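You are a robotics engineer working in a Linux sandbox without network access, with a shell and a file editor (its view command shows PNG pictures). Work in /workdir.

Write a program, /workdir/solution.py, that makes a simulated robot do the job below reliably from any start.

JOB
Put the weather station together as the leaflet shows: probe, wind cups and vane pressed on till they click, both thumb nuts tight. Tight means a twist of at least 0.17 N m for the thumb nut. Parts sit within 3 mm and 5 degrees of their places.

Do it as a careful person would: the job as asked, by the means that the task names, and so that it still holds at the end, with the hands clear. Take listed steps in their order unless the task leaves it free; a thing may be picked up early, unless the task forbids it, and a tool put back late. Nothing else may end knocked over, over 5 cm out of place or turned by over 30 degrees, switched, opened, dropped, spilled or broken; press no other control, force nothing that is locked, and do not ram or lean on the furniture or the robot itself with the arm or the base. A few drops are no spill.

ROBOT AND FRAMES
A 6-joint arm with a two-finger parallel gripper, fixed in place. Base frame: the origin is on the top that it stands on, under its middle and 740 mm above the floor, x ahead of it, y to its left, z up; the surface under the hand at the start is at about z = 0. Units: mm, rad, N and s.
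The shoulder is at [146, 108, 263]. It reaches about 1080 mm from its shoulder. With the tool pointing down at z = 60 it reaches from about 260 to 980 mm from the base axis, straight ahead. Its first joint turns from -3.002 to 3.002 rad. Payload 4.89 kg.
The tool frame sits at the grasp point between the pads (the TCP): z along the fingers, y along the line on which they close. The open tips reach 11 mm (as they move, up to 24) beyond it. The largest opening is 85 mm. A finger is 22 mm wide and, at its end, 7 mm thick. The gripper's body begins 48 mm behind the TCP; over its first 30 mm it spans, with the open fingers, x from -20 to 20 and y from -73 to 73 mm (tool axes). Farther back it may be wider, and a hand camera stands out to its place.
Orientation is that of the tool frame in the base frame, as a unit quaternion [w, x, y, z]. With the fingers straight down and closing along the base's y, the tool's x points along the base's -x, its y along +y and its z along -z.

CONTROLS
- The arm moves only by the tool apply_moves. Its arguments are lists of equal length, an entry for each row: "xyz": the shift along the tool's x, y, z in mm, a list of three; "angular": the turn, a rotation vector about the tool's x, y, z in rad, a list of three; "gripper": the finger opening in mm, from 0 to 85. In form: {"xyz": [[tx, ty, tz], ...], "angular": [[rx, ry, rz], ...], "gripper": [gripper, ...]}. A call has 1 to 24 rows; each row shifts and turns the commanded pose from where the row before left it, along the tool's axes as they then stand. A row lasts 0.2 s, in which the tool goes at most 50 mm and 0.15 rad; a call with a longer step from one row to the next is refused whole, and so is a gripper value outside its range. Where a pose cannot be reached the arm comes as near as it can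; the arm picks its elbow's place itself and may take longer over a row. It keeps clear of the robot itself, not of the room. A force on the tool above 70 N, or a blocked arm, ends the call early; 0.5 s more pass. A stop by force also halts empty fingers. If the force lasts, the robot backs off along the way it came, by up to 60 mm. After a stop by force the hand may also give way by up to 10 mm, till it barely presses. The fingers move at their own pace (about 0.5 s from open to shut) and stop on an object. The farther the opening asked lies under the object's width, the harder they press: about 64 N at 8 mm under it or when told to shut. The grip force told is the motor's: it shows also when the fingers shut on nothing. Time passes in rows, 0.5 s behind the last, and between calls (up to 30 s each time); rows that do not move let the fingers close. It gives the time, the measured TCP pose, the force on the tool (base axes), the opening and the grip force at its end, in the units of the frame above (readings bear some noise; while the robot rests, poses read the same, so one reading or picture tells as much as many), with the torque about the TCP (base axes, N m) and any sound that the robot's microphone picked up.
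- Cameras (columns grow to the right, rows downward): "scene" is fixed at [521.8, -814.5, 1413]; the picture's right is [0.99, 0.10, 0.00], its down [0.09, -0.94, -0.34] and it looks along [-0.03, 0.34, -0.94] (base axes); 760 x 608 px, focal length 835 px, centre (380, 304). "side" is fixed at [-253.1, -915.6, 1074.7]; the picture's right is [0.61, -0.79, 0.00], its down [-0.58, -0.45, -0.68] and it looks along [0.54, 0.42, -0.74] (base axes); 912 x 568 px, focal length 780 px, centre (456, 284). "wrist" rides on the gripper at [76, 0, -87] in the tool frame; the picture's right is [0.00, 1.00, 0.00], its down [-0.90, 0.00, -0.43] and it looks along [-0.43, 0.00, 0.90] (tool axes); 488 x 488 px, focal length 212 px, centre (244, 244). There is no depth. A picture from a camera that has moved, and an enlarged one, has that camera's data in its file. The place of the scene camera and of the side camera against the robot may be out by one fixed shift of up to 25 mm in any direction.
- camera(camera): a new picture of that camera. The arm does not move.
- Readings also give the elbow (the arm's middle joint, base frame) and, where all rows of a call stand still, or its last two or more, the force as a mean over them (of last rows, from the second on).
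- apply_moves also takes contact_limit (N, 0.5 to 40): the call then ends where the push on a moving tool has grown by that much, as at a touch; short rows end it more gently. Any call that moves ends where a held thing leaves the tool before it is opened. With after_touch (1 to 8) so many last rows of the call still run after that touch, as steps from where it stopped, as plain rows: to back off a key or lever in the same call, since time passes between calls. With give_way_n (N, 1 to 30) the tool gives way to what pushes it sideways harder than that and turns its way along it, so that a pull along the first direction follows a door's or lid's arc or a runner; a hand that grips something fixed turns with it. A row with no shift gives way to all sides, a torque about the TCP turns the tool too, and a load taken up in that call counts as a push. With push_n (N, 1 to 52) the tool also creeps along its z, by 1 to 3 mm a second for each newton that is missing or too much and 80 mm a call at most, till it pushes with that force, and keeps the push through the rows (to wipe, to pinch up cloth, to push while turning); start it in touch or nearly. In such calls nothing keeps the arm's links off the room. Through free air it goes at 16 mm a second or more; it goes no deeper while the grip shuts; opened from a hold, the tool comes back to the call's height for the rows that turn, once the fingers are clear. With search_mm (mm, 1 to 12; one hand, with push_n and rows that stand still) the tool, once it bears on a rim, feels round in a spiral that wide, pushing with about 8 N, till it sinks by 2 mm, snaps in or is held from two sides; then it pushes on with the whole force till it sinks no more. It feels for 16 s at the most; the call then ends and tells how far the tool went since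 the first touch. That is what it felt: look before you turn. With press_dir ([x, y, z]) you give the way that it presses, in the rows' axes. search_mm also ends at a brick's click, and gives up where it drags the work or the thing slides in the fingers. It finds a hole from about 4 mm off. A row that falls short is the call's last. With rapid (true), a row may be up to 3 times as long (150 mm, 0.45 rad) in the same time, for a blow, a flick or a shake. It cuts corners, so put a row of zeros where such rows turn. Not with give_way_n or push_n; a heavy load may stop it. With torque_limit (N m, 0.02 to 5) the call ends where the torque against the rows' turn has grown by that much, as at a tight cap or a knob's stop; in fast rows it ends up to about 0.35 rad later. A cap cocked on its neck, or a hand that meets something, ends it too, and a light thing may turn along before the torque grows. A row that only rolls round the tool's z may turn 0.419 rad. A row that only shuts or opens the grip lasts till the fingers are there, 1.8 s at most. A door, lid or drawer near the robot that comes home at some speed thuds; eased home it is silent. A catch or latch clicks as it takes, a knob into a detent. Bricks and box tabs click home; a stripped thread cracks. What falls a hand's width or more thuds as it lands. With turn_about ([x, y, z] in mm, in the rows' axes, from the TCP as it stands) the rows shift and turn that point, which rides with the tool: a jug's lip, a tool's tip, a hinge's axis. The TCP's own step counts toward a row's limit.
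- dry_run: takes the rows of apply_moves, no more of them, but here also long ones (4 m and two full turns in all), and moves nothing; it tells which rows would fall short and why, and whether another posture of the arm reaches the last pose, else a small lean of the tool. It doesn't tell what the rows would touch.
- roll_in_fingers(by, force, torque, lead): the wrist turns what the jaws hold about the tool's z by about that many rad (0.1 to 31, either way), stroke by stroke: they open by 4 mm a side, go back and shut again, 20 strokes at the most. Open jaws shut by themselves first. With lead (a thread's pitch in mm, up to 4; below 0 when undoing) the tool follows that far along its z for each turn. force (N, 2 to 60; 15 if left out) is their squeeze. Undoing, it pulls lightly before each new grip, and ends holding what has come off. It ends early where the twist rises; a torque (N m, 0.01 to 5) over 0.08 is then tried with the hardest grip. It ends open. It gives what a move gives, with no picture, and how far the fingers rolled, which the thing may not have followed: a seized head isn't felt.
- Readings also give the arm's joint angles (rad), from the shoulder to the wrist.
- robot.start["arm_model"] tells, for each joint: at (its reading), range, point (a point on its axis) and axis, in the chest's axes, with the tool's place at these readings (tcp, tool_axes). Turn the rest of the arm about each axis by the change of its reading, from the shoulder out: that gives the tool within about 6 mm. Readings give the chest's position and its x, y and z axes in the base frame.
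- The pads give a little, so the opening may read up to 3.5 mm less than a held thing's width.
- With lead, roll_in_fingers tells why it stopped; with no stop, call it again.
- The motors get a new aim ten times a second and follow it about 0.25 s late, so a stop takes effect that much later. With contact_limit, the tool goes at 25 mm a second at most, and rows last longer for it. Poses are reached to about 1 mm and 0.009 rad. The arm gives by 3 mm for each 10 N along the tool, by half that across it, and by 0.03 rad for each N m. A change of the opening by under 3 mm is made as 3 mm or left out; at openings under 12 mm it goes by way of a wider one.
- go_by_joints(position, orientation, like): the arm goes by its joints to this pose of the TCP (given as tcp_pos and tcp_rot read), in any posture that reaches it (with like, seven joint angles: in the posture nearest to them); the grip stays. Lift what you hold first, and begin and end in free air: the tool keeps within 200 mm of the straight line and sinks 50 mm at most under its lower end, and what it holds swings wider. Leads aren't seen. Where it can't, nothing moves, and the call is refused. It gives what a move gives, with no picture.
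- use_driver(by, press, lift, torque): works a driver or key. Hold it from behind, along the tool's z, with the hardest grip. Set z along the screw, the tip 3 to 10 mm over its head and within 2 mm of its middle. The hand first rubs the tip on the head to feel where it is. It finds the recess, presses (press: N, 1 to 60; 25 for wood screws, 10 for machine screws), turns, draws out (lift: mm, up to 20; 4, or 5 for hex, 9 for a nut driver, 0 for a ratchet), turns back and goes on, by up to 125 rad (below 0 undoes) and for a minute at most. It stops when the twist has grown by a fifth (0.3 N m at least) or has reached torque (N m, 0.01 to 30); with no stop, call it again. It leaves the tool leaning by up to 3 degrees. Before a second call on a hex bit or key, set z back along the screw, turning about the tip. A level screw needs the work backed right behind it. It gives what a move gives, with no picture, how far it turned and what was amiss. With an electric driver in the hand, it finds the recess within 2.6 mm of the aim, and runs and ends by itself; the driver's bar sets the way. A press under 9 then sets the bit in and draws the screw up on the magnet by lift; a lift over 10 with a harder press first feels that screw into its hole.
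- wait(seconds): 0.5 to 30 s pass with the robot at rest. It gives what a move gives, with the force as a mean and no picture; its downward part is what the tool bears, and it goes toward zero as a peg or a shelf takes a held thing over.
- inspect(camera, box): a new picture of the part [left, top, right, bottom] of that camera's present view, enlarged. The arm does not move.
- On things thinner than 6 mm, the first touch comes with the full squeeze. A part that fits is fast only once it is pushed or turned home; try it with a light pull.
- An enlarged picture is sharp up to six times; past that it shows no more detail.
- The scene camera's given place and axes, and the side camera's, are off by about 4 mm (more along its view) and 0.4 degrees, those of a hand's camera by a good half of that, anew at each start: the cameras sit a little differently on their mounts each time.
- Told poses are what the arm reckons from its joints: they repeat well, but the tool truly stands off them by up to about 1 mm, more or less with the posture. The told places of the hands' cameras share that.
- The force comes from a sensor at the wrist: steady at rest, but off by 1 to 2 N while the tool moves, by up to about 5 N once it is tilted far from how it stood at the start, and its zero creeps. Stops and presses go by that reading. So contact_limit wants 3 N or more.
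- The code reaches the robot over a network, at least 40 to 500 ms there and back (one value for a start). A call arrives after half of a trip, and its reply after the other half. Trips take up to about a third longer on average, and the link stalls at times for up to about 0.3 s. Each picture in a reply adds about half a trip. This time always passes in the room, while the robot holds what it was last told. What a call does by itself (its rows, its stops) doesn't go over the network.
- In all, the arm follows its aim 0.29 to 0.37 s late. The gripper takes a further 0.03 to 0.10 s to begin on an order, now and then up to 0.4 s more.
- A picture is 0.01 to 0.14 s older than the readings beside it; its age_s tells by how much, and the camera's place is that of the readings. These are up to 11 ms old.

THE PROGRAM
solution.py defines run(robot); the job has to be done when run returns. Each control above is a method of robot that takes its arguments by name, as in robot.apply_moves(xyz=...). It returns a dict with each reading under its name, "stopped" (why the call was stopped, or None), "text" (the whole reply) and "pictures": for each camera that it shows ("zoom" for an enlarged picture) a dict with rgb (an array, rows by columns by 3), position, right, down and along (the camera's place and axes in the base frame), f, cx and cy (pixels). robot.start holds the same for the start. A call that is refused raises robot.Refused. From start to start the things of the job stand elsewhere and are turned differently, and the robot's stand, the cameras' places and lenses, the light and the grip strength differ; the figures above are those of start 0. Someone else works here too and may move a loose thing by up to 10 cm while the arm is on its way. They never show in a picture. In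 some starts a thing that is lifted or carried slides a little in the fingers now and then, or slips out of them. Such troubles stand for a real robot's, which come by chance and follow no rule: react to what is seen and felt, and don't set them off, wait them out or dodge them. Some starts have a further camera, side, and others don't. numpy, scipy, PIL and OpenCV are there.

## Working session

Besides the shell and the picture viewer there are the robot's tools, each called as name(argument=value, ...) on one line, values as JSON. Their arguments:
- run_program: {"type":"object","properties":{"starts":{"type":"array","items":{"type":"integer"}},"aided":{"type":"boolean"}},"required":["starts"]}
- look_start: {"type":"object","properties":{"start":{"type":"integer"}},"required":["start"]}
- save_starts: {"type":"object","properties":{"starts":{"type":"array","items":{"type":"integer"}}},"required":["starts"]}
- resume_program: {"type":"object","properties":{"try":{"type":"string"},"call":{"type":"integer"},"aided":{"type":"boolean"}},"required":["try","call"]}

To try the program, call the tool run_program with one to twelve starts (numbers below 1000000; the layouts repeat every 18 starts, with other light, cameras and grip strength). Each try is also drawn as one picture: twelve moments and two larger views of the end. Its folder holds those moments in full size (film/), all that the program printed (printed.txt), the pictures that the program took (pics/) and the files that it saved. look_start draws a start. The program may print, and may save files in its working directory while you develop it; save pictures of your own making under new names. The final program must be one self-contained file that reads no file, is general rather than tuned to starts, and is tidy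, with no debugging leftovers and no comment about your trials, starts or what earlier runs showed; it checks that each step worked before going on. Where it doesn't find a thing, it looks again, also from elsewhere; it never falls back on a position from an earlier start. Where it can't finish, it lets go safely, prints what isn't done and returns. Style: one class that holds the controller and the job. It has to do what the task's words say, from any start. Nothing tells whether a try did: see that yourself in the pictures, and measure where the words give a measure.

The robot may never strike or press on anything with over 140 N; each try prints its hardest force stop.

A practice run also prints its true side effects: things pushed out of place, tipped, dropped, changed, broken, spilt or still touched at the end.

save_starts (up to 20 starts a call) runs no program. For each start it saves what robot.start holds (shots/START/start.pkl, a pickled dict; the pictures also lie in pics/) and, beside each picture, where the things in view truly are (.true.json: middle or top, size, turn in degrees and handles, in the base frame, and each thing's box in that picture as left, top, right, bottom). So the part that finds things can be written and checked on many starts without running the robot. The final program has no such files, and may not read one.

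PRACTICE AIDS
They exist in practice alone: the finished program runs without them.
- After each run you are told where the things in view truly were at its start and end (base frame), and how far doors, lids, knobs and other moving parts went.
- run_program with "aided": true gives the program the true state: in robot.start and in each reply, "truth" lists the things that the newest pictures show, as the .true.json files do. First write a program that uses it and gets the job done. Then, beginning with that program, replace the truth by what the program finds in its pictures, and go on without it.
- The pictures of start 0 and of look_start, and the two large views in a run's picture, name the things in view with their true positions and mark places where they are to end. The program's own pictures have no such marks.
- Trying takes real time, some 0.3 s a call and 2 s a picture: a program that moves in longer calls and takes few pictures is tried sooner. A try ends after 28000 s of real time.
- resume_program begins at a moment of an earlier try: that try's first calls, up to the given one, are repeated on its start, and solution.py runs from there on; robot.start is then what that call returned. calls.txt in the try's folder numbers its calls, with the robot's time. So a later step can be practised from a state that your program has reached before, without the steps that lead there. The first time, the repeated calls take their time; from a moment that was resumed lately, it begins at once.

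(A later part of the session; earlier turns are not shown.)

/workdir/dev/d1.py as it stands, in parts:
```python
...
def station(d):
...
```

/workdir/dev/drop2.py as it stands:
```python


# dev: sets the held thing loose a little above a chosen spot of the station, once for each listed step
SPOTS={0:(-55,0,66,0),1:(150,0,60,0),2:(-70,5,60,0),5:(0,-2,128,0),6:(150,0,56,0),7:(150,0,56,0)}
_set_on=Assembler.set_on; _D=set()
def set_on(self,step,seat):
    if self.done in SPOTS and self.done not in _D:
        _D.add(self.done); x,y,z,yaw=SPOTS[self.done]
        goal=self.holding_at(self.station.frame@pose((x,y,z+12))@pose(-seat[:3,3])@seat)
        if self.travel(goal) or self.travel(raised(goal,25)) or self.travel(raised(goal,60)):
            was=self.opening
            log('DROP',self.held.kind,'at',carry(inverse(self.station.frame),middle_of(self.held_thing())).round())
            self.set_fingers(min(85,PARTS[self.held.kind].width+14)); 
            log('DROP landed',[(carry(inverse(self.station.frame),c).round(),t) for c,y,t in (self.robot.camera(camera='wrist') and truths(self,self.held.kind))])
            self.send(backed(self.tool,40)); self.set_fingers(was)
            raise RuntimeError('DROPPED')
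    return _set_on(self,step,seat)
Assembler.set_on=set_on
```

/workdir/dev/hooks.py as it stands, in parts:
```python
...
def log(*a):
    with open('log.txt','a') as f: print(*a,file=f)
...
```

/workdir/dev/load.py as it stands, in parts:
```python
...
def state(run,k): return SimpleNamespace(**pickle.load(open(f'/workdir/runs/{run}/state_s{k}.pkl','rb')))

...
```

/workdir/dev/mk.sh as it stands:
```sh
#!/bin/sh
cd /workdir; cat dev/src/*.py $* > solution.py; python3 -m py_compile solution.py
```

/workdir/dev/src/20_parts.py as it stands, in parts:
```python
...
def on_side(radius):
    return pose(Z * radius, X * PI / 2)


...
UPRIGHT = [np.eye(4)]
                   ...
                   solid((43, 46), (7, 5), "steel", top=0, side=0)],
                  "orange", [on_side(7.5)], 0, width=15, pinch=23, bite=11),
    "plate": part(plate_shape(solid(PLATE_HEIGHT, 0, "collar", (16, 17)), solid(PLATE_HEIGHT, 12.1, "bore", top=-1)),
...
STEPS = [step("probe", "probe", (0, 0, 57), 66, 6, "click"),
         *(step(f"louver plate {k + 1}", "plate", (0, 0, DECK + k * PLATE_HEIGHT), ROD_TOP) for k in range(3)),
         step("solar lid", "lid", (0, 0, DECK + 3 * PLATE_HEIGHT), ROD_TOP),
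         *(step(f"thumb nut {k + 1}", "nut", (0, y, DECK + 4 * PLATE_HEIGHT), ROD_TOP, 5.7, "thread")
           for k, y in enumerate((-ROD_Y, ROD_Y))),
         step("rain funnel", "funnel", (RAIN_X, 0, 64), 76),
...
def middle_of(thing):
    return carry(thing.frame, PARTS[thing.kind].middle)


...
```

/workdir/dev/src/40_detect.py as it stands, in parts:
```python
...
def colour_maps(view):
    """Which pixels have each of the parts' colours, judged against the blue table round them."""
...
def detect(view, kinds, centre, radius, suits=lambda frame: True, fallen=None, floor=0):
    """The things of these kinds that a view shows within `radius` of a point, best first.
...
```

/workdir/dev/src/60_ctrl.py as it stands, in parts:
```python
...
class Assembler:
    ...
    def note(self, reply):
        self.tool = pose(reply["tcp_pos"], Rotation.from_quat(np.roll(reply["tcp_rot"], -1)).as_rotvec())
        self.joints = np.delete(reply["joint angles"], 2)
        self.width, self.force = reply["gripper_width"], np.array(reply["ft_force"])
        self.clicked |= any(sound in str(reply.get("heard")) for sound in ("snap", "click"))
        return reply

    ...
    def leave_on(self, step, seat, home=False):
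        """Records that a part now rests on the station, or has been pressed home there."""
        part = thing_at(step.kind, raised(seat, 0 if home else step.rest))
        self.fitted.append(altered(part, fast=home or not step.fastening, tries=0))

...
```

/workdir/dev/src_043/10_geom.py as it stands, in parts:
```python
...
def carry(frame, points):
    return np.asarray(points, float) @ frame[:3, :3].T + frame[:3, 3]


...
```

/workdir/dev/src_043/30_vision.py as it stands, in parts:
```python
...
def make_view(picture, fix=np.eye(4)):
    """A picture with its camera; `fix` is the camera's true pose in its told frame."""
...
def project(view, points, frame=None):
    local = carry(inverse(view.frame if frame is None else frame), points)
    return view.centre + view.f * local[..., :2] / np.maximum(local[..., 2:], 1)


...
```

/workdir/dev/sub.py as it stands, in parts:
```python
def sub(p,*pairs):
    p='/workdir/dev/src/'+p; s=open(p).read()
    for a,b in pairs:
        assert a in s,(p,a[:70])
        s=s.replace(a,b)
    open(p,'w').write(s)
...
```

run_program(starts=[163,170], aided=true)

```text
start 163: the program ran to its end; ended at 550 s after 203 calls; force stops 0; side effects: none; picture: runs/044_start163/film.png
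truly, at the start (base frame, mm): weather station base middle [476.0, -229.0, 66.0], turned 175.0 degrees; louver plate middle [792.0, -264.0, 8.0], turned -87.0 degrees; louver plate middle [717.0, 28.0, 8.0], turned 122.0 degrees; louver plate middle [851.0, -12.0, 8.0], turned -25.0 degrees; solar lid middle [955.0, 16.0, 9.0], turned 11.0 degrees; rain funnel middle [363.0, -97.0, 30.0], turned -173.0 degrees; temperature probe middle [696.0, -183.0, 8.0], turned 147.0 degrees; thumb nut middle [618.0, 47.0, 7.0], turned 18.0 degrees; thumb nut middle [549.0, -53.0, 7.0], turned -97.0 degrees; wind cup wheel middle [368.0, 21.0, 25.0], turned 87.0 degrees; wind vane middle [184.0, -307.0, 14.0], turned 77.0 degrees
truly, at the end (base frame, mm): weather station base middle [476.0, -229.0, 66.0], turned 175.0 degrees; louver plate middle [792.0, -264.0, 8.0], turned -87.0 degrees; louver plate middle [717.0, 28.0, 8.0], turned 122.0 degrees; louver plate middle [851.0, -12.0, 8.0], turned -25.0 degrees; solar lid middle [955.0, 16.0, 9.0], turned 11.0 degrees; rain funnel middle [363.0, -97.0, 30.0], turned -173.0 degrees; temperature probe middle [575.0, -239.0, 73.0], turned 165.0 degrees; thumb nut middle [618.0, 47.0, 7.0], turned 18.0 degrees; thumb nut middle [549.0, -53.0, 7.0], turned -97.0 degrees; wind cup wheel middle [368.0, 21.0, 25.0], turned 87.0 degrees; wind vane middle [184.0, -307.0, 14.0], turned 77.0 degrees; weather station leaflet middle [516.0, -421.0, 133.0], turned -177.0 degrees
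probe: DROPPED
probe: no loose probe is to be seen
probe: no loose probe is to be seen
probe: no loose probe is to be seen
probe: no loose probe is to be seen
Stopped: the probe could not be fitted. Not done: probe, louver plate 1, louver plate 2, louver plate 3, solar lid, thumb nut 1, thumb nut 2, rain funnel, wind cups, wind vane.

start 170: the program ran to its end; ended at 582 s after 224 calls; force stops 0; side effects: none; picture: runs/044_start170/film.png
truly, at the start (base frame, mm): weather station base middle [576.0, 163.0, 66.0], turned 42.0 degrees; louver plate middle [242.0, -302.0, 8.0], turned 90.0 degrees; louver plate middle [414.0, -73.0, 8.0], turned -51.0 degrees; louver plate middle [463.0, -179.0, 8.0], turned 35.0 degrees; solar lid middle [328.0, -230.0, 9.0], turned -132.0 degrees; rain funnel middle [507.0, 311.0, 30.0], turned 18.0 degrees; temperature probe middle [571.0, 2.0, 8.0], turned 41.0 degrees; thumb nut middle [735.0, 65.0, 7.0], turned 147.0 degrees; thumb nut middle [381.0, 119.0, 7.0], turned -122.0 degrees; wind cup wheel middle [773.0, 349.0, 25.0], turned 50.0 degrees; wind vane middle [813.0, 484.0, 14.0], turned -53.0 degrees; probe holder middle [361.0, -7.0, 12.0], turned 45.0 degrees
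truly, at the end (base frame, mm): weather station base middle [576.0, 163.0, 66.0], turned 42.0 degrees; louver plate middle [242.0, -302.0, 8.0], turned 90.0 degrees; louver plate middle [414.0, -73.0, 8.0], turned -51.0 degrees; louver plate middle [463.0, -179.0, 8.0], turned 35.0 degrees; solar lid middle [328.0, -230.0, 9.0], turned -132.0 degrees; rain funnel middle [507.0, 311.0, 30.0], turned 18.0 degrees; temperature probe middle [504.0, 98.0, 73.0], turned -140.0 degrees; thumb nut middle [735.0, 65.0, 7.0], turned 147.0 degrees; thumb nut middle [381.0, 119.0, 7.0], turned -122.0 degrees; wind cup wheel middle [773.0, 349.0, 25.0], turned 50.0 degrees; wind vane middle [813.0, 484.0, 14.0], turned -53.0 degrees
probe: DROPPED
probe: no loose probe is to be seen
probe: no loose probe is to be seen
probe: no loose probe is to be seen
probe: no loose probe is to be seen
Stopped: the probe could not be fitted. Not done: probe, louver plate 1, louver plate 2, louver plate 3, solar lid, thumb nut 1, thumb nut 2, rain funnel, wind cups, wind vane.
```

```bash
cd /workdir; python3 - <<'E'
exec(open('/workdir/dev/sub.py').read())
sub('20_parts.py',('[on_side(7.5)], 0, width=15','[on_side(7.5)], 0, UPRIGHT, width=15'))
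E
dev/mk.sh dev/hooks.py dev/drop2.py dev/e6.py
```

```text
(no output)
```

run_program(starts=[163,170], aided=true)

```text
start 163: the program ran to its end; ended at 599 s after 214 calls; force stops 0; side effects: none; picture: runs/045_start163/film.png
truly, at the start (base frame, mm): weather station base middle [476.0, -229.0, 66.0], turned 175.0 degrees; louver plate middle [792.0, -264.0, 8.0], turned -87.0 degrees; louver plate middle [717.0, 28.0, 8.0], turned 122.0 degrees; louver plate middle [851.0, -12.0, 8.0], turned -25.0 degrees; solar lid middle [955.0, 16.0, 9.0], turned 11.0 degrees; rain funnel middle [363.0, -97.0, 30.0], turned -173.0 degrees; temperature probe middle [696.0, -183.0, 8.0], turned 147.0 degrees; thumb nut middle [618.0, 47.0, 7.0], turned 18.0 degrees; thumb nut middle [549.0, -53.0, 7.0], turned -97.0 degrees; wind cup wheel middle [368.0, 21.0, 25.0], turned 87.0 degrees; wind vane middle [184.0, -307.0, 14.0], turned 77.0 degrees
truly, at the end (base frame, mm): weather station base middle [476.0, -229.0, 66.0], turned 175.0 degrees; louver plate middle [792.0, -264.0, 8.0], turned -87.0 degrees; louver plate middle [717.0, 28.0, 8.0], turned 122.0 degrees; louver plate middle [851.0, -12.0, 8.0], turned -25.0 degrees; solar lid middle [955.0, 16.0, 9.0], turned 11.0 degrees; rain funnel middle [363.0, -97.0, 30.0], turned -173.0 degrees; temperature probe middle [574.0, -238.0, 73.0], turned 172.0 degrees; thumb nut middle [618.0, 47.0, 7.0], turned 18.0 degrees; thumb nut middle [549.0, -53.0, 7.0], turned -97.0 degrees; wind cup wheel middle [368.0, 21.0, 25.0], turned 87.0 degrees; wind vane middle [184.0, -307.0, 14.0], turned 77.0 degrees; weather station leaflet middle [516.0, -421.0, 133.0], turned -177.0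 degrees
probe: DROPPED
probe: no loose probe is to be seen
probe: no loose probe is to be seen
probe: no loose probe is to be seen
probe: no loose probe is to be seen
Stopped: the probe could not be fitted. Not done: probe, louver plate 1, louver plate 2, louver plate 3, solar lid, thumb nut 1, thumb nut 2, rain funnel, wind cups, wind vane.

start 170: the program ran to its end; ended at 585 s after 224 calls; force stops 0; side effects: none; picture: runs/045_start170/film.png
truly, at the start (base frame, mm): weather station base middle [576.0, 163.0, 66.0], turned 42.0 degrees; louver plate middle [242.0, -302.0, 8.0], turned 90.0 degrees; louver plate middle [414.0, -73.0, 8.0], turned -51.0 degrees; louver plate middle [463.0, -179.0, 8.0], turned 35.0 degrees; solar lid middle [328.0, -230.0, 9.0], turned -132.0 degrees; rain funnel middle [507.0, 311.0, 30.0], turned 18.0 degrees; temperature probe middle [571.0, 2.0, 8.0], turned 41.0 degrees; thumb nut middle [735.0, 65.0, 7.0], turned 147.0 degrees; thumb nut middle [381.0, 119.0, 7.0], turned -122.0 degrees; wind cup wheel middle [773.0, 349.0, 25.0], turned 50.0 degrees; wind vane middle [813.0, 484.0, 14.0], turned -53.0 degrees; probe holder middle [361.0, -7.0, 12.0], turned 45.0 degrees
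truly, at the end (base frame, mm): weather station base middle [576.0, 163.0, 66.0], turned 42.0 degrees; louver plate middle [242.0, -302.0, 8.0], turned 90.0 degrees; louver plate middle [414.0, -73.0, 8.0], turned -51.0 degrees; louver plate middle [463.0, -179.0, 8.0], turned 35.0 degrees; solar lid middle [328.0, -230.0, 9.0], turned -132.0 degrees; rain funnel middle [507.0, 311.0, 30.0], turned 18.0 degrees; temperature probe middle [504.0, 98.0, 73.0], turned -119.0 degrees; thumb nut middle [735.0, 65.0, 7.0], turned 147.0 degrees; thumb nut middle [381.0, 119.0, 7.0], turned -122.0 degrees; wind cup wheel middle [773.0, 349.0, 25.0], turned 50.0 degrees; wind vane middle [813.0, 484.0, 14.0], turned -53.0 degrees
probe: DROPPED
probe: no loose probe is to be seen
probe: no loose probe is to be seen
probe: no loose probe is to be seen
probe: no loose probe is to be seen
Stopped: the probe could not be fitted. Not done: probe, louver plate 1, louver plate 2, louver plate 3, solar lid, thumb nut 1, thumb nut 2, rain funnel, wind cups, wind vane.
```

```bash
cd /workdir; python3 dev/sm.py 45 | sed -E 's/( h\.[0-9]+){18}/ MULTI/g; s/f([0-9]+) among/f\1/g' | cut -c1-520
```

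```text
== 045_start163
 fin.96 SURVEY fin.96 .66 CALIBRATE cal.78 reg.67 fin.99 station [519.5 -233.6 0. ] 174.82  t57
probe#25: .79 leaflet [516.3 -420.7] -176.9 .97 .83 h.76 L39 |
   *DROP probe at [-54. -0. 125.]
   *DROP landed [(array([-55., -1., 73.]), 0)] [DROPPED') tcp [ 524. -234. 158.] F [-1. 0.7 0.8]] RECOVER .73 SURVEY f15 0.33 lean 0.0 f17 0.31 lean 0.0 [no loose probe is to be seen') tcp [ 142. -320. 110.] F [1.6 1.4 0.4]] RECOVER .71 SURVEY f20 0.31 lean 0.0 f22 0.29 lean 0.0 [no loose probe is to be seen') tcp [ 925. -349. 184.] F [0.2 0.8 0.1]] RECOVER .68 SURVEY f25 0.34 lean 0.0 f27 0.34 lean 0.0 [no loose probe is to be seen') tcp [ 939. -364. 190.] F [-0.5 0.6 0.6]] RECOVER .68 SURVEY f30 0.32 lean 0.0 f32
== 045_start170
 fin.88 SURVEY fin.88 .65 CALIBRATE cal.75 reg.67 fin.87 station [545.5 133.7 0.1] 41.69  t59
probe#25: .92 leaflet [305.9 368.8] 52.2 .97 .91 h.94 L53 |
   *DROP probe at [-55. -0. 101.]
   *DROP landed [(array([-55., 1., 73.]), 1)] [DROPPED') tcp [474. 70. 142.] F [ 0.6 1.2 -1.7]] RECOVER .77 SURVEY [no loose probe is to be seen') tcp [790. 584. 183.] F [ 0.9 -0.5 -0.4]] RECOVER .73 SURVEY [no loose probe is to be seen') tcp [811. 590. 189.] F [ 0.7 -1. -0.5]] RECOVER .75 SURVEY [no loose probe is to be seen') tcp [778. 571. 178.] F [ 1.3 -0.7 -0.6]] RECOVER .76 SURVEY [no loose probe is to be seen') tcp [845. 531. 187.] F [ 0.8 -1.1 0.1]] TRUTH 
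```

```bash
cd /workdir; cat > /tmp/t.py <<'E'
exec(open('/workdir/dev/load.py').read())
ims=[]
for run in ('045_start163','045_start170'):
    S=state(run,0); fs=sorted(glob.glob(f'runs/{run}/pics/*_wrist.png'))
    n0=[int(l.split('#')[1]) for l in open(f'runs/{run}/log.txt') if l.startswith('>find')][1]
    for f in [f for f in fs if int(os.path.basename(f)[:3])>n0][:3]:
        p=json.load(open(f[:-4]+'.json')); p['rgb']=cv2.imread(f)[...,::-1].copy(); v=make_view(p,S.fixes['wrist'])
        pt=carry(S.station.frame,(-55,0,50)); c=project(v,pt+Z*23).astype(int); M=colour_maps(v)
        F=detect(v,['probe'],pt,75,fallen='probe',floor=pt[2]); print(f,[(round(t.score,2),(middle_of(t)-pt).round()) for t in F])
        im=np.pad(v.rgb,((60,60),(60,60),(0,0))); m=np.pad(np.dstack([M['orange'],M['steel'],M['brass']])*255,((60,60),(60,60),(0,0))).astype(np.uint8)
        ims.append(np.vstack([cv2.resize(a[c[1]+20:c[1]+100,c[0]+20:c[0]+100],(200,200),interpolation=0) for a in (im,m)]))
cv2.imwrite('dev/view/a.png',np.hstack(ims)[...,::-1])
E
python3 /tmp/t.py
```

```text
runs/045_start163/pics/057_wrist.png []
runs/045_start163/pics/068_wrist.png []
runs/045_start163/pics/071_wrist.png []
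runs/045_start170/pics/059_wrist.png []
runs/045_start170/pics/069_wrist.png []
runs/045_start170/pics/073_wrist.png []
```

View /workdir/dev/view/a.png

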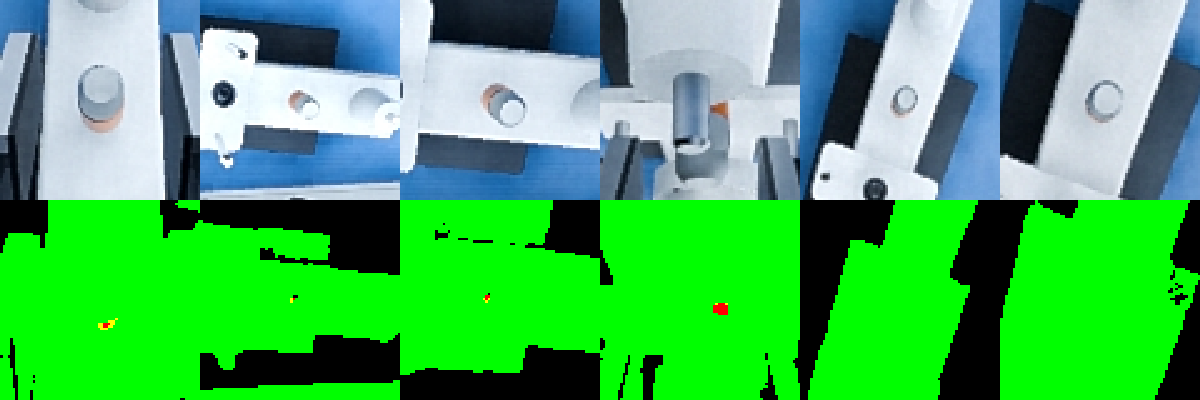

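```bash
cd /workdir; python3 - <<'E'
exec(open('/workdir/dev/sub.py').read())
sub('20_parts.py',('[on_side(7.5)], 0, UPRIGHT, width=15','[on_side(7.5)], 0, width=15'))
E
sed -i 's/^SPOTS={0:(-55,0,66,0),/SPOTS={/' dev/drop2.py
cat > dev/e10.py <<'E'

_run=run
_begin=begin
def begin(robot):
    A,at=_begin(robot); A.note(robot.start); A.opening=25; A.leads=[]; A.leaflet_measured=True
    A.things=[t for t in A.things if t.kind!='probe']; A.leave_on(STEPS[0],STEPS[0].seat)
    return A,at
def run(robot):
    del STEPS[1:]
    _run(robot)
E
dev/mk.sh dev/hooks.py dev/e6.py dev/e10.py; echo "038_start144 s0" > dev/resume.txt
```

```text
(no output)
```

resume_program(try="038_start144", call=54, aided=true)

```text
start 144: the program ran to its end; ended at 264 s after 87 calls; force stops 0; side effects: none; picture: runs/046_start144/film.png
truly, at the start (base frame, mm): weather station base middle [503.0, -250.0, 66.0], turned 0.0 degrees; louver plate middle [368.0, -141.0, 8.0], turned 107.0 degrees; louver plate middle [238.0, -333.0, 8.0], turned 13.0 degrees; louver plate middle [126.0, -351.0, 8.0], turned 126.0 degrees; solar lid middle [338.0, -370.0, 9.0], turned 165.0 degrees; rain funnel middle [812.0, -251.0, 30.0], turned 124.0 degrees; temperature probe middle [96.0, -292.0, 8.0], turned -34.0 degrees; thumb nut middle [481.0, -134.0, 7.0], turned -12.0 degrees; thumb nut middle [575.0, -434.0, 7.0], turned -162.0 degrees; wind cup wheel middle [756.0, -392.0, 25.0], turned 178.0 degrees; wind vane middle [908.0, -117.0, 14.0], turned 15.0 degrees; weather station leaflet middle [553.0, 37.0, 133.0], turned -7.0 degrees
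truly, at the end (base frame, mm): weather station base middle [503.0, -250.0, 66.0], turned 0.0 degrees; louver plate middle [368.0, -141.0, 8.0], turned 107.0 degrees; louver plate middle [238.0, -333.0, 8.0], turned 13.0 degrees; louver plate middle [126.0, -351.0, 8.0], turned 126.0 degrees; solar lid middle [338.0, -370.0, 9.0], turned 165.0 degrees; rain funnel middle [812.0, -251.0, 30.0], turned 124.0 degrees; temperature probe middle [460.0, -250.0, 80.0], turned -64.0 degrees; thumb nut middle [481.0, -134.0, 7.0], turned -12.0 degrees; thumb nut middle [575.0, -434.0, 7.0], turned -162.0 degrees; wind cup wheel middle [756.0, -392.0, 25.0], turned 178.0 degrees; wind vane middle [908.0, -117.0, 14.0], turned 15.0 degrees; weather station leaflet middle [553.0, 37.0, 133.0], turned -7.0 degrees; probe holder middle [250.0, -210.0, 12.0], turned 0.0 degrees
probe: the probe is not on the station
The weather station is assembled.
```

```bash
cd /workdir; python3 dev/sm.py 46 | sed -E 's/( h\.[0-9]+){18}/ MULTI/g; s/f([0-9]+) among/f\1/g' | cut -c1-720; dev/mk.sh dev/hooks.py dev/drop2.py dev/e6.py
```

```text
== 046_start144

probe#25: f0 0.52 lean 6.6 seen [-0.9 0.7 63.1] -1.0 lean 6.6 [95] fast False PRESS_HOME top -4.11 [the probe is not on the station') tcp [ 458. -248. 123.] F [-0.6 0.4 0] RECOVER .79 f3 0.37 lean 90.0 f5 0.38 lean 90.0 f7 0.54 lean 90.0 f9 0.54 lean 90.0 .58 h.84 L15 PUT_DOWN f13 0.77 lean 90.0 f15 0.78 lean 90.0 .96 h.97 L53 | .88 h.93 h.36 H [-0.2 -0. 7.1] SNAP f21 0.81 lean 0.8 seen [0.1 0. 57. ] 89.9 lean 0.8 [1] t148 TRUTH 
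```

run_program(starts=[163,170], aided=true)

```text
start 163: the program ran to its end; ended at 1312 s after 526 calls; force stops 25, the hardest at 82 N; side effects: none; picture: runs/047_start163/film.png
truly, at the start (base frame, mm): weather station base middle [476.0, -229.0, 66.0], turned 175.0 degrees; louver plate middle [792.0, -264.0, 8.0], turned -87.0 degrees; louver plate middle [717.0, 28.0, 8.0], turned 122.0 degrees; louver plate middle [851.0, -12.0, 8.0], turned -25.0 degrees; solar lid middle [955.0, 16.0, 9.0], turned 11.0 degrees; rain funnel middle [363.0, -97.0, 30.0], turned -173.0 degrees; temperature probe middle [696.0, -183.0, 8.0], turned 147.0 degrees; thumb nut middle [618.0, 47.0, 7.0], turned 18.0 degrees; thumb nut middle [549.0, -53.0, 7.0], turned -97.0 degrees; wind cup wheel middle [368.0, 21.0, 25.0], turned 87.0 degrees; wind vane middle [184.0, -307.0, 14.0], turned 77.0 degrees
truly, at the end (base frame, mm): weather station base middle [476.0, -229.0, 66.0], turned 175.0 degrees; louver plate middle [586.0, -242.0, 58.0], turned 175.0 degrees; louver plate middle [363.0, -289.0, 31.0], turned -4.0 degrees; louver plate middle [518.0, -233.0, 64.0], turned 175.0 degrees; solar lid middle [955.0, 16.0, 9.0], turned 11.0 degrees; rain funnel middle [363.0, -97.0, 30.0], turned -173.0 degrees; temperature probe middle [519.0, -233.0, 80.0], turned 174.0 degrees; thumb nut middle [618.0, 47.0, 7.0], turned 18.0 degrees; thumb nut middle [549.0, -53.0, 7.0], turned -97.0 degrees; wind cup wheel middle [368.0, 21.0, 25.0], turned 87.0 degrees; wind vane middle [184.0, -307.0, 14.0], turned 77.0 degrees; weather station leaflet middle [516.0, -421.0, 133.0], turned -177.0 degrees
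e commanded pose is now the measured one
louver plate 2: stopped in row 7: the force on the tool passed its limit at 74 N (the readings are from after the stop); the commanded pose is now the measured one
louver plate 2: stopped in row 8: the force on the tool passed its limit at 74 N (the readings are from after the stop); the commanded pose is now the measured one
louver plate 2: stopped in row 7: the force on the tool passed its limit at 70 N (the readings are from after the stop); the commanded pose is now the measured one
louver plate 2: stopped in row 7: the force on the tool passed its limit at 74 N (the readings are from after the stop); the commanded pose is now the measured one
louver plate 2: stopped in row 8: the force on the tool passed its limit at 72 N (the readings are from after the stop); the commanded pose is now the measured one
louver plate 2: stopped in row 8: the force on the tool passed its limit at 76 N (the readings are from after the stop); the commanded pose is now the measured one
louver plate 2: stopped in row 7: the force on the tool passed its limit at 71 N (the readings are from after the stop); the commanded pose is now the measured one
louver plate 2: stopped in row 8: the force on the tool passed its limit at 78 N (the readings are from after the stop); the commanded pose is now the measured one
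louver plate 2: stopped in row 8: the force on the tool passed its limit at 76 N (the readings are from after the stop); the commanded pose is now the measured one
louver plate 2: stopped in row 8: the force on the tool passed its limit at 74 N (the readings are from after the stop); the commanded pose is now the measured one
louver plate 2: stopped in row 6: the force on the tool passed its limit at 70 N (the readings are from after the stop); the commanded pose is now the measured one
louver plate 2: stopped in row 7: the force on the tool passed its limit at 75 N (the readings are from after the stop); the commanded pose is now the measured one
louver plate 2: stopped in row 7: the force on the tool passed its limit at 71 N (the readings are from after the stop); the commanded pose is now the measured one
louver plate 2: stopped in row 8: the force on the tool passed its limit at 76 N (the readings are from after the stop); the commanded pose is now the measured one
Stopped: the louver plate 2 could not be fitted. Not done: louver plate 2, louver plate 3, solar lid, thumb nut 1, thumb nut 2, rain funnel, wind cups, wind vane.

start 170: the program ran to its end; ended at 1087 s after 455 calls; force stops 0; side effects: none; picture: runs/047_start170/film.png
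truly, at the start (base frame, mm): weather station base middle [576.0, 163.0, 66.0], turned 42.0 degrees; louver plate middle [242.0, -302.0, 8.0], turned 90.0 degrees; louver plate middle [414.0, -73.0, 8.0], turned -51.0 degrees; louver plate middle [463.0, -179.0, 8.0], turned 35.0 degrees; solar lid middle [328.0, -230.0, 9.0], turned -132.0 degrees; rain funnel middle [507.0, 311.0, 30.0], turned 18.0 degrees; temperature probe middle [571.0, 2.0, 8.0], turned 41.0 degrees; thumb nut middle [735.0, 65.0, 7.0], turned 147.0 degrees; thumb nut middle [381.0, 119.0, 7.0], turned -122.0 degrees; wind cup wheel middle [773.0, 349.0, 25.0], turned 50.0 degrees; wind vane middle [813.0, 484.0, 14.0], turned -53.0 degrees; probe holder middle [361.0, -7.0, 12.0], turned 45.0 degrees
truly, at the end (base frame, mm): weather station base middle [576.0, 163.0, 66.0], turned 42.0 degrees; louver plate middle [488.0, 100.0, 58.0], turned 43.0 degrees; louver plate middle [544.0, 134.0, 64.0], turned -139.0 degrees; louver plate middle [545.0, 134.0, 80.0], turned 42.0 degrees; solar lid middle [328.0, -230.0, 9.0], turned -132.0 degrees; rain funnel middle [507.0, 311.0, 30.0], turned 18.0 degrees; temperature probe middle [545.0, 134.0, 80.0], turned -135.0 degrees; thumb nut middle [735.0, 65.0, 7.0], turned 147.0 degrees; thumb nut middle [381.0, 119.0, 7.0], turned -122.0 degrees; wind cup wheel middle [773.0, 349.0, 25.0], turned 50.0 degrees; wind vane middle [813.0, 484.0, 14.0], turned -53.0 degrees; weather station leaflet middle [303.0, 371.0, 133.0], turned 52.0 degrees
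probe: stopped in row 20: the held thing left the tool; the commanded pose is now the measured one
louver plate 1: DROPPED
louver plate 2: DROPPED
louver plate 3: the arm did not get where it was sent
louver plate 3: the arm did not get where it was sent
louver plate 3: the arm did not get where it was sent
louver plate 3: the arm did not get where it was sent
Stopped: the louver plate 3 could not be fitted. Not done: louver plate 3, solar lid, thumb nut 1, thumb nut 2, rain funnel, wind cups, wind vane.
```

```bash
cd /workdir; python3 dev/sm.py 47 | sed -E 's/( h\.[0-9]+){18}/ MULTI/g; s/f([0-9]+) among/f\1/g' | cut -c1-460
```

```text
== 047_start163
 fin.96 SURVEY fin.96 .67 CALIBRATE cal.77 reg.68 fin.99 station [519.4 -233.6 0.1] 174.8  t62
probe#25: .75 leaflet [516.7 -421.3] -176.9 .96 .83 h.61 L39 | .72 h.75 h.29 H [0. 0.1 6.5] SNAP f16 0.77 lean 0.1 seen [0. 0.3 56.9] -90.0 lean 0.1 [0] t71
1#62: .98 .99 h.93 L0 |
   *DROP plate at [148. 1. 105.]
   *DROP landed [(array([-274., 6., 8.]), 0), (array([147., 1., 58.]), 0), (array([-310., -250., 8.]), 0)] [DROPPED') tcp [ 372. -220. 158.] F [ 0.1 0.6 -0.3]] RECOVER .73 f22 0.09 lean 180.0 f24 0.07 lean 180.0 f26 0.95 lean 0.0 f28 0.95 lean 0.0 MAKE_WAY DRAG .83 f31 0.06 lean 0.0 f33 0.06 lean 0.0 f35 0.06 lean 0.0 f37 0.05 lean 180.0 f39 0.91 lean 0.0 f41 0.92 lean 0.0 .98 h.83 L0 | .75 h.84 h.13 H [-0.2 0.5 0.4] .89 seen [0.1 -0.1 56. ] 179.9 t154
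2#146: f49 0.82 lean 0.0 f51 0.82 lean 0.0 .99 h.99 L0 |
   *DROP plate at [-70. 4. 140.]
   *DROP landed [(array([-67., 2., 58.]), 0), (array([151., 69., 31.]), 28), (array([ 1., -0., 64.]), 0)] [DROPPED') tcp [ 589. -244. 194.] F [-0.1 0.4 -0.3]] RECOVER .64 f56 0.2 lean 180.0 f58 0.22 lean 165.7 f60 0.11 lean 180.0 f62 0.08 lean 180.0 SURVEY [stopped in row 10: the force on the tool passed its limit at 70 N (the] RECOVER .68 [stopped in row 9: the force on the tool passed its limit at 82 N (the ] RECOVER .66 f66 0.09 lean 180.0 f68 0.09 lean
== 047_start170
 fin.88 SURVEY fin.90 .63 CALIBRATE cal.74 reg.67 fin.87 station [545.5 133.9 -0.1] 41.61  t63
probe#25: .93 leaflet [306. 369.] 52.1 .97 .90 h.93 L53 | [stopped in row 20: the held thing left the tool; the commanded pose is] RECOVER .80 SURVEY f15 0.63 lean 90.0 f17 0.62 lean 90.0 .88 h.95 L53 | .78 h.92 h.30 H [0. -0.4 6.3] SNAP f23 0.81 lean 1.3 seen [-0. 0.3 57. ] 90.0 lean 1.3 [1] t130
1#101: .98 .98 h.80 L0 |
   *DROP plate at [150. -0. 105.]
   *DROP landed [(array([-516., -124., 8.]), 0), (array([-236., -67., 8.]), 0), (array([151., 1., 58.]), 0)] [DROPPED') tcp [658. 233. 158.] F [ 0.8 -0.8 -0.3]] RECOVER .70 f29 0.31 lean 151.4 f31 0.24 lean 151.4 f33 0.89 lean 0.0 f35 0.9 lean 0.0 MAKE_WAY DRAG .92 f38 0.22 lean 180.0 f40 0.07 lean 0.0 f42 0.94 lean 0.0 f44 0.94 lean 0.0 .98 h.93 L0 | .85 h.83 h.23 H [0.1 0.1 0.2] .98 seen [-0.3 0.1 56. ] -0.3 t139
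2#181: f52 0.94 lean 0.0 f54 0.94 lean 0.0 .99 h.84 L0 |
   *DROP plate at [-71. 7. 141.]
   *DROP landed [(array([-66., 8., 58.]), 0), (array([-1., 1., 64.]), 0), (array([152., 92., 15.]), 7)] [DROPPED') tcp [488. 91. 194.] F [ 0.3 -0.9 0. ]] RECOVER .70 f59 0.3 lean 173.1 f61 0.13 lean 180.0 f63 0.94 lean 0.0 f65 0.93 lean 0.0 MAKE_WAY DRAG .92 SURVEY f68 0.9 lean 8.0 f70 0.91 lean 8.0 .91 h.85 L2 | .78 h.75 h.27 H [0.5 -0.2 0. ] .99 seen [0.4 -0.3 72. ] 0.3 t148
3#265: SURVEY f78 0.1 lean 180.0 f80 0.06 lean 0.0 f82 0.28 lean 173.1 f84 0.28 lean 165.7 f86 0.18 lean 180.0 f88 0.1 lean 0.0 f90 0.88 lean 0.0 f92 0.88 lean 0.0 MAKE_WAY DRAG .89 f95 0.05 lean 0.0 f97 0.03 lean 0.0 SURVEY f99 0.11 lean 180.0 f101 0.1 lean 180.0 f103 0.31 lean 151.4 f105 0.15 lean 180.0 f107 0.13 lean 0.0 f109 0.11 lean 180.0 f111 0.93 lean 0.0 f113 0.93 lean 0.0 MAKE_WAY DRAG .88 f116 0.28 lean 165.7 f118 0.0 lean 0.0 SURVEY f120 0.14 l
```

```bash
cd /workdir
grep -n "passed its limit\|^>\|^!" runs/047_start163/log.txt | sed -n '/>fit louver plate 2/,$p' | cut -c1-210 | head -32; echo; grep -n "did not get\|out of reach" -B3 runs/047_start170/log.txt | cut -c1-260 | head -24
```

```text
97:>fit louver plate 2 #146
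98:>find plate #146
104:>pick plate  #152
108:>set_on louver plate 2  #162
111:!set_on RuntimeError('DROPPED') tcp [ 589. -244.  194.] F [-0.1  0.4 -0.3]
112:>recover louver plate 2 #168
114:>find plate #174
123:>survey #185
124:  #193 t426.5 apply_moves {} z[510.1, -716.8, 125.3] F[0.7, 1.3, 7.2] T[-0.14, 0.27, -0.02] w84.8 stop=stopped in row 10: the force on the tool passed its limit at 70 N (the readings are from after the stop
125:!find RuntimeError('stopped in row 10: the force on the tool passed its limit at 70 N (the readings are from after the stop); the commanded pose is now the measured one') tcp [ 510. -717.  125.] F [0.7 1.3 
126:>recover louver plate 2 #193
128:>find plate #198
129:  #202 t450.2 apply_moves {} z[517.5, -735.0, 125.7] F[-1.6, -2.3, 6.5] T[-0.12, 0.25, 0.02] w85.5 stop=stopped in row 9: the force on the tool passed its limit at 82 N (the readings are from after the stop
130:!find RuntimeError('stopped in row 9: the force on the tool passed its limit at 82 N (the readings are from after the stop); the commanded pose is now the measured one') tcp [ 518. -735.  126.] F [-1.6 -2.3
131:>recover louver plate 2 #202
133:>find plate #207
138:  #216 t485.2 apply_moves {} z[528.7, -693.6, 105.5] F[4.1, 8.5, 16.6] T[-0.06, 0.51, -0.27] w82.5 stop=stopped in row 7: the force on the tool passed its limit at 73 N (the readings are from after the stop
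139:!find RuntimeError('stopped in row 7: the force on the tool passed its limit at 73 N (the readings are from after the stop); the commanded pose is now the measured one') tcp [ 529. -694.  106.] F [ 4.1  8.5
140:>recover louver plate 2 #216
142:>find plate #221
147:  #230 t522.7 apply_moves {} z[527.7, -692.7, 104.4] F[-0.5, 0.8, 8.1] T[-0.23, 0.39, -0.09] w81.5 stop=stopped in row 7: the force on the tool passed its limit at 76 N (the readings are from after the stop
148:!find RuntimeError('stopped in row 7: the force on the tool passed its limit at 76 N (the readings are from after the stop); the commanded pose is now the measured one') tcp [ 528. -693.  104.] F [-0.5  0.8
149:>recover louver plate 2 #230
151:>find plate #235
156:  #244 t559.6 apply_moves {} z[528.8, -694.4, 106.3] F[4.6, 7.2, 13.9] T[-0.07, 0.47, -0.2] w82.5 stop=stopped in row 7: the force on the tool passed its limit at 73 N (the readings are from after the stop)
157:!find RuntimeError('stopped in row 7: the force on the tool passed its limit at 73 N (the readings are from after the stop); the commanded pose is now the measured one') tcp [ 529. -694.  106.] F [ 4.6  7.2
158:>recover louver plate 2 #244
160:>find plate #249
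165:  #258 t597.0 apply_moves {} z[531.0, -684.5, 97.2] F[2.5, 7.9, 18.3] T[-0.03, 0.37, -0.26] w82.5 stop=stopped in row 8: the force on the tool passed its limit at 76 N (the readings are from after the stop)
166:!find RuntimeError('stopped in row 8: the force on the tool passed its limit at 76 N (the readings are from after the stop); the commanded pose is now the measured one') tcp [ 531. -684.   97.] F [ 2.5  7.9
167:>recover louver plate 2 #258
169:>find plate #263

245-  fit139 among 0.40 [0. 0. 0.] [] 
246-  among 0.4 lean 164.1
247->survey #410
248:!find RuntimeError('the arm did not get where it was sent') tcp [225. 621. 106.] F [-22.7 -16.5  40.6]
249->recover louver plate 3 #420
250-  fit140 measure 0.65 [-0.23  0.2  -0.  ] [ 0.    -0.     0.002] 
251->find plate #426
252:!find RuntimeError('the arm did not get where it was sent') tcp [142. 705. 108.] F [ 23.3 -22.8  40.8]
253->recover louver plate 3 #431
254-  fit141 measure 0.77 [-0.23  0.23  0.  ] [ 0.    -0.     0.001] 
255->find plate #437
256:!find RuntimeError('the arm did not get where it was sent') tcp [294. 649. 109.] F [-32.3   1.8  44.4]
257->recover louver plate 3 #442
258-  fit142 measure 0.71 [-0.41  0.3   0.  ] [0.    0.    0.002] 
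259->find plate #448
260:!find RuntimeError('the arm did not get where it was sent') tcp [248. 716. 111.] F [-26.9 -10.5  46. ]
```

```bash
cd /workdir; cat dev/src/25_arm.py
```

```text
# ---------------------------------------------------------------- the robot

SHOULDER = np.array([60., 0, 263])
JOINT_LOW = np.array([-2.967, -1.658, .035, -1.152, -2.967, -3.054])
JOINT_HIGH = np.array([2.967, 1.955, 2.81, 4.765, 2.967, 3.054])
DOWN = spin(Y, PI)
CAMERA = pose((76, 0, -87)) @ spin(Y, -.445) @ spin(Z, PI / 2)
STAND = [solid((0, 108), 8, half=(139, 170), at=(19, -45, 0)), solid((100, 330), (80, 62), at=X * 60),
         solid((100, 1000), 50, at=(-90, -172, 0))]


def links(joints):
    """The frames of the arm's links, the tool's last."""
    upper = pose(SHOULDER, Z * joints[0]) @ spin(Y, joints[1])
    fore = upper @ pose(Z * 425, Y * joints[2])
    wrist = fore @ pose((0, 134, 392), -Y * joints[3])
    hand = wrist @ pose(X * 100, -X * (joints[4] - PI / 2))
    return upper, fore, wrist, hand, hand @ pose(Z * -242, Y * PI) @ spin(Z, joints[5])


def joints_for(tool):
    """The joint angles that give this pose in the working posture, or None."""
    centre = tool[:3, 3] - 242 * tool[:3, 2] - SHOULDER
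    if norm(centre[:2]) < 180:
        return None
    swing = np.arctan2(centre[1], centre[0]) - np.arcsin(134 / norm(centre[:2]))
    back = spin(Z, -swing)
    along, centre = carry(back, tool[:3, 2]), carry(back, centre)
    pitch = np.arctan2(-along[0], -along[2])
    ahead, up = centre[0] - 100 * np.cos(pitch), centre[2] + 100 * np.sin(pitch)
    bend = (ahead ** 2 + up ** 2 - 425 ** 2 - 392 ** 2) / (2 * 425 * 392)
    if abs(bend) > np.cos(.16):
        return None
    elbow = np.arccos(bend)
    lift = np.arctan2(ahead, up) - np.arctan2(392 * np.sin(elbow), 425 + 392 * bend)
    joints = np.array([swing, lift, elbow, lift + elbow - pitch, PI / 2 - np.arcsin(along[1]), 0])
    joints[5] = yaw_of(inverse(links(joints)[-1]) @ tool)
    return joints if (joints > JOINT_LOW + .05).all() and (joints < JOINT_HIGH - .05).all() else None


def tip_reach(opening):
    """How far the finger tips stand beyond the TCP."""
    return 24.1 - 13 * (abs(opening - 10) / 75) ** 2.3


def balls(start, end, radius, count):
    return np.c_[np.linspace(start, end, count), np.linspace(*np.broadcast_to(radius, 2), count)]


def moved(frame, spheres):
    return np.c_[carry(frame, spheres[:, :3]), spheres[:, 3]]


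def linkage(opening):
    """The half gap and the tips' height, and where a finger's knuckle and crank joints stand, in the tool frame."""
    gap, tip = opening / 2, tip_reach(opening)
    return gap, tip, np.array([0, gap + 25.7, tip - 51]), np.array([0, 56 + gap / 7, -64 - gap / 1.85])


def hand_shape(opening):
    """The fingers and the palm as solids in the tool frame: what hides things from the hand camera."""
    gap, tip, knuckle, crank = linkage(opening)
    half = [solid((tip - 38, tip), 0, half=(11, 3.8), at=Y * (gap + 3.8)),
            solid((tip - 40, tip - 9), 0, half=(7.5, 3), at=Y * (gap + 10)),
            bar((0, gap + 8, tip - 38), (0, 15, -85), 0, half=(19.5, 8)),
            bar((0, gap + 10, tip - 34), knuckle, 0, half=(14, 8)), bar(knuckle - (0, 3, -7), crank, 0, half=(14, 8))]
    return half + placed(spin(Z, PI), half) + [solid((-100, -62), 0, half=(30, 40))]


@lru_cache
def hand_balls(opening):
    """Balls (x, y, z, radius) that fill the fingers, the gripper's body and the camera, in the tool frame."""
    gap, tip, knuckle, crank = linkage(opening)
    half = [balls((x, gap + 3.5, tip - 3), (x, gap + 5, tip - 36), (3.6, 5), 8) for x in (-8, 0, 8)]
    half += [balls((x, gap + 9, tip - 13), (x, gap + 10, tip - 34), 4.5, 5) for x in (-3, 3)]
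    half += [balls((x, gap + 10, tip - 41), knuckle + X * x, 8.5, 4) for x in (-6, 6)]
    half += [balls((x, gap + 7.7, tip - 44.5), (x, 13.2, -77.5), 8, 6) for x in (-13, 0, 13)]
    half += [balls(knuckle, crank, 10.5, 5), balls(crank, (0, 25, -72), (11, 24), 3), balls((0, 10, -70), (0, 10, -70), 24, 1)]
    if opening < 20:
        half += [balls((x, 0, tip - 12), (x, 0, -60), 8, 9) for x in (-6, 6)]
    half = np.vstack(half)
    return np.vstack([half, half * (1, -1, 1, 1), balls(Z * -105, Z * -150, 45, 3),
                      balls((-40, 0, -104), (-40, 0, -84), 23, 2), balls((50, 0, -112), (50, 0, -112), 26, 1),
                      balls((82, -12, -99), (82, 12, -99), 27, 3)])


def arm_balls(joints):
    """Balls that fill the arm's links beyond the shoulder, in the base frame."""
    return np.vstack([moved(link, spheres) for link, spheres in zip(links(joints), (UPPER_ARM, FOREARM, WRIST, FLANGE))])


SHOULDER_HOUSING = balls(Y * 100, Y * 158, 60, 2)
UPPER_ARM = np.vstack([balls((0, 138, 70), (0, 138, 400), 56, 12), balls((0, 147, 425), (0, 27, 425), 61, 4)])
FOREARM = balls((0, 7, 30), (0, 7, 392), 61, 13)
WRIST = np.vstack([balls(Y * -147, Y * -7, (61, 54), 6), balls(X * -20, X * 110, 54, 5)])
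FLANGE = balls(Z * 25, Z * -70, (54, 47), 4)


def shoulder_gap(swings, solids):
    """The narrowest gap that the shoulder's housing leaves to these solids at these angles of the first joint."""
    return clearance(np.vstack([moved(pose(SHOULDER, Z * swing), SHOULDER_HOUSING) for swing in swings]), solids)


def clearance(spheres, solids):
    """The narrowest gap between these balls and these solids, up to 40 mm."""
    bounds = np.array([[*body.middle, body.size] for body in solids]).reshape(-1, 4)
    gaps, least = cdist(bounds[:, :3], spheres[:, :3]) - bounds[:, 3:] - spheres[:, 3], 40.
    for k in np.argsort(gaps.min(1)):
        near = spheres[gaps[k] < least]
        if not len(near):
            break
        least = min(least, (-depth_in(solids[k], near[:, :3]) - near[:, 3]).min())
    return least
```

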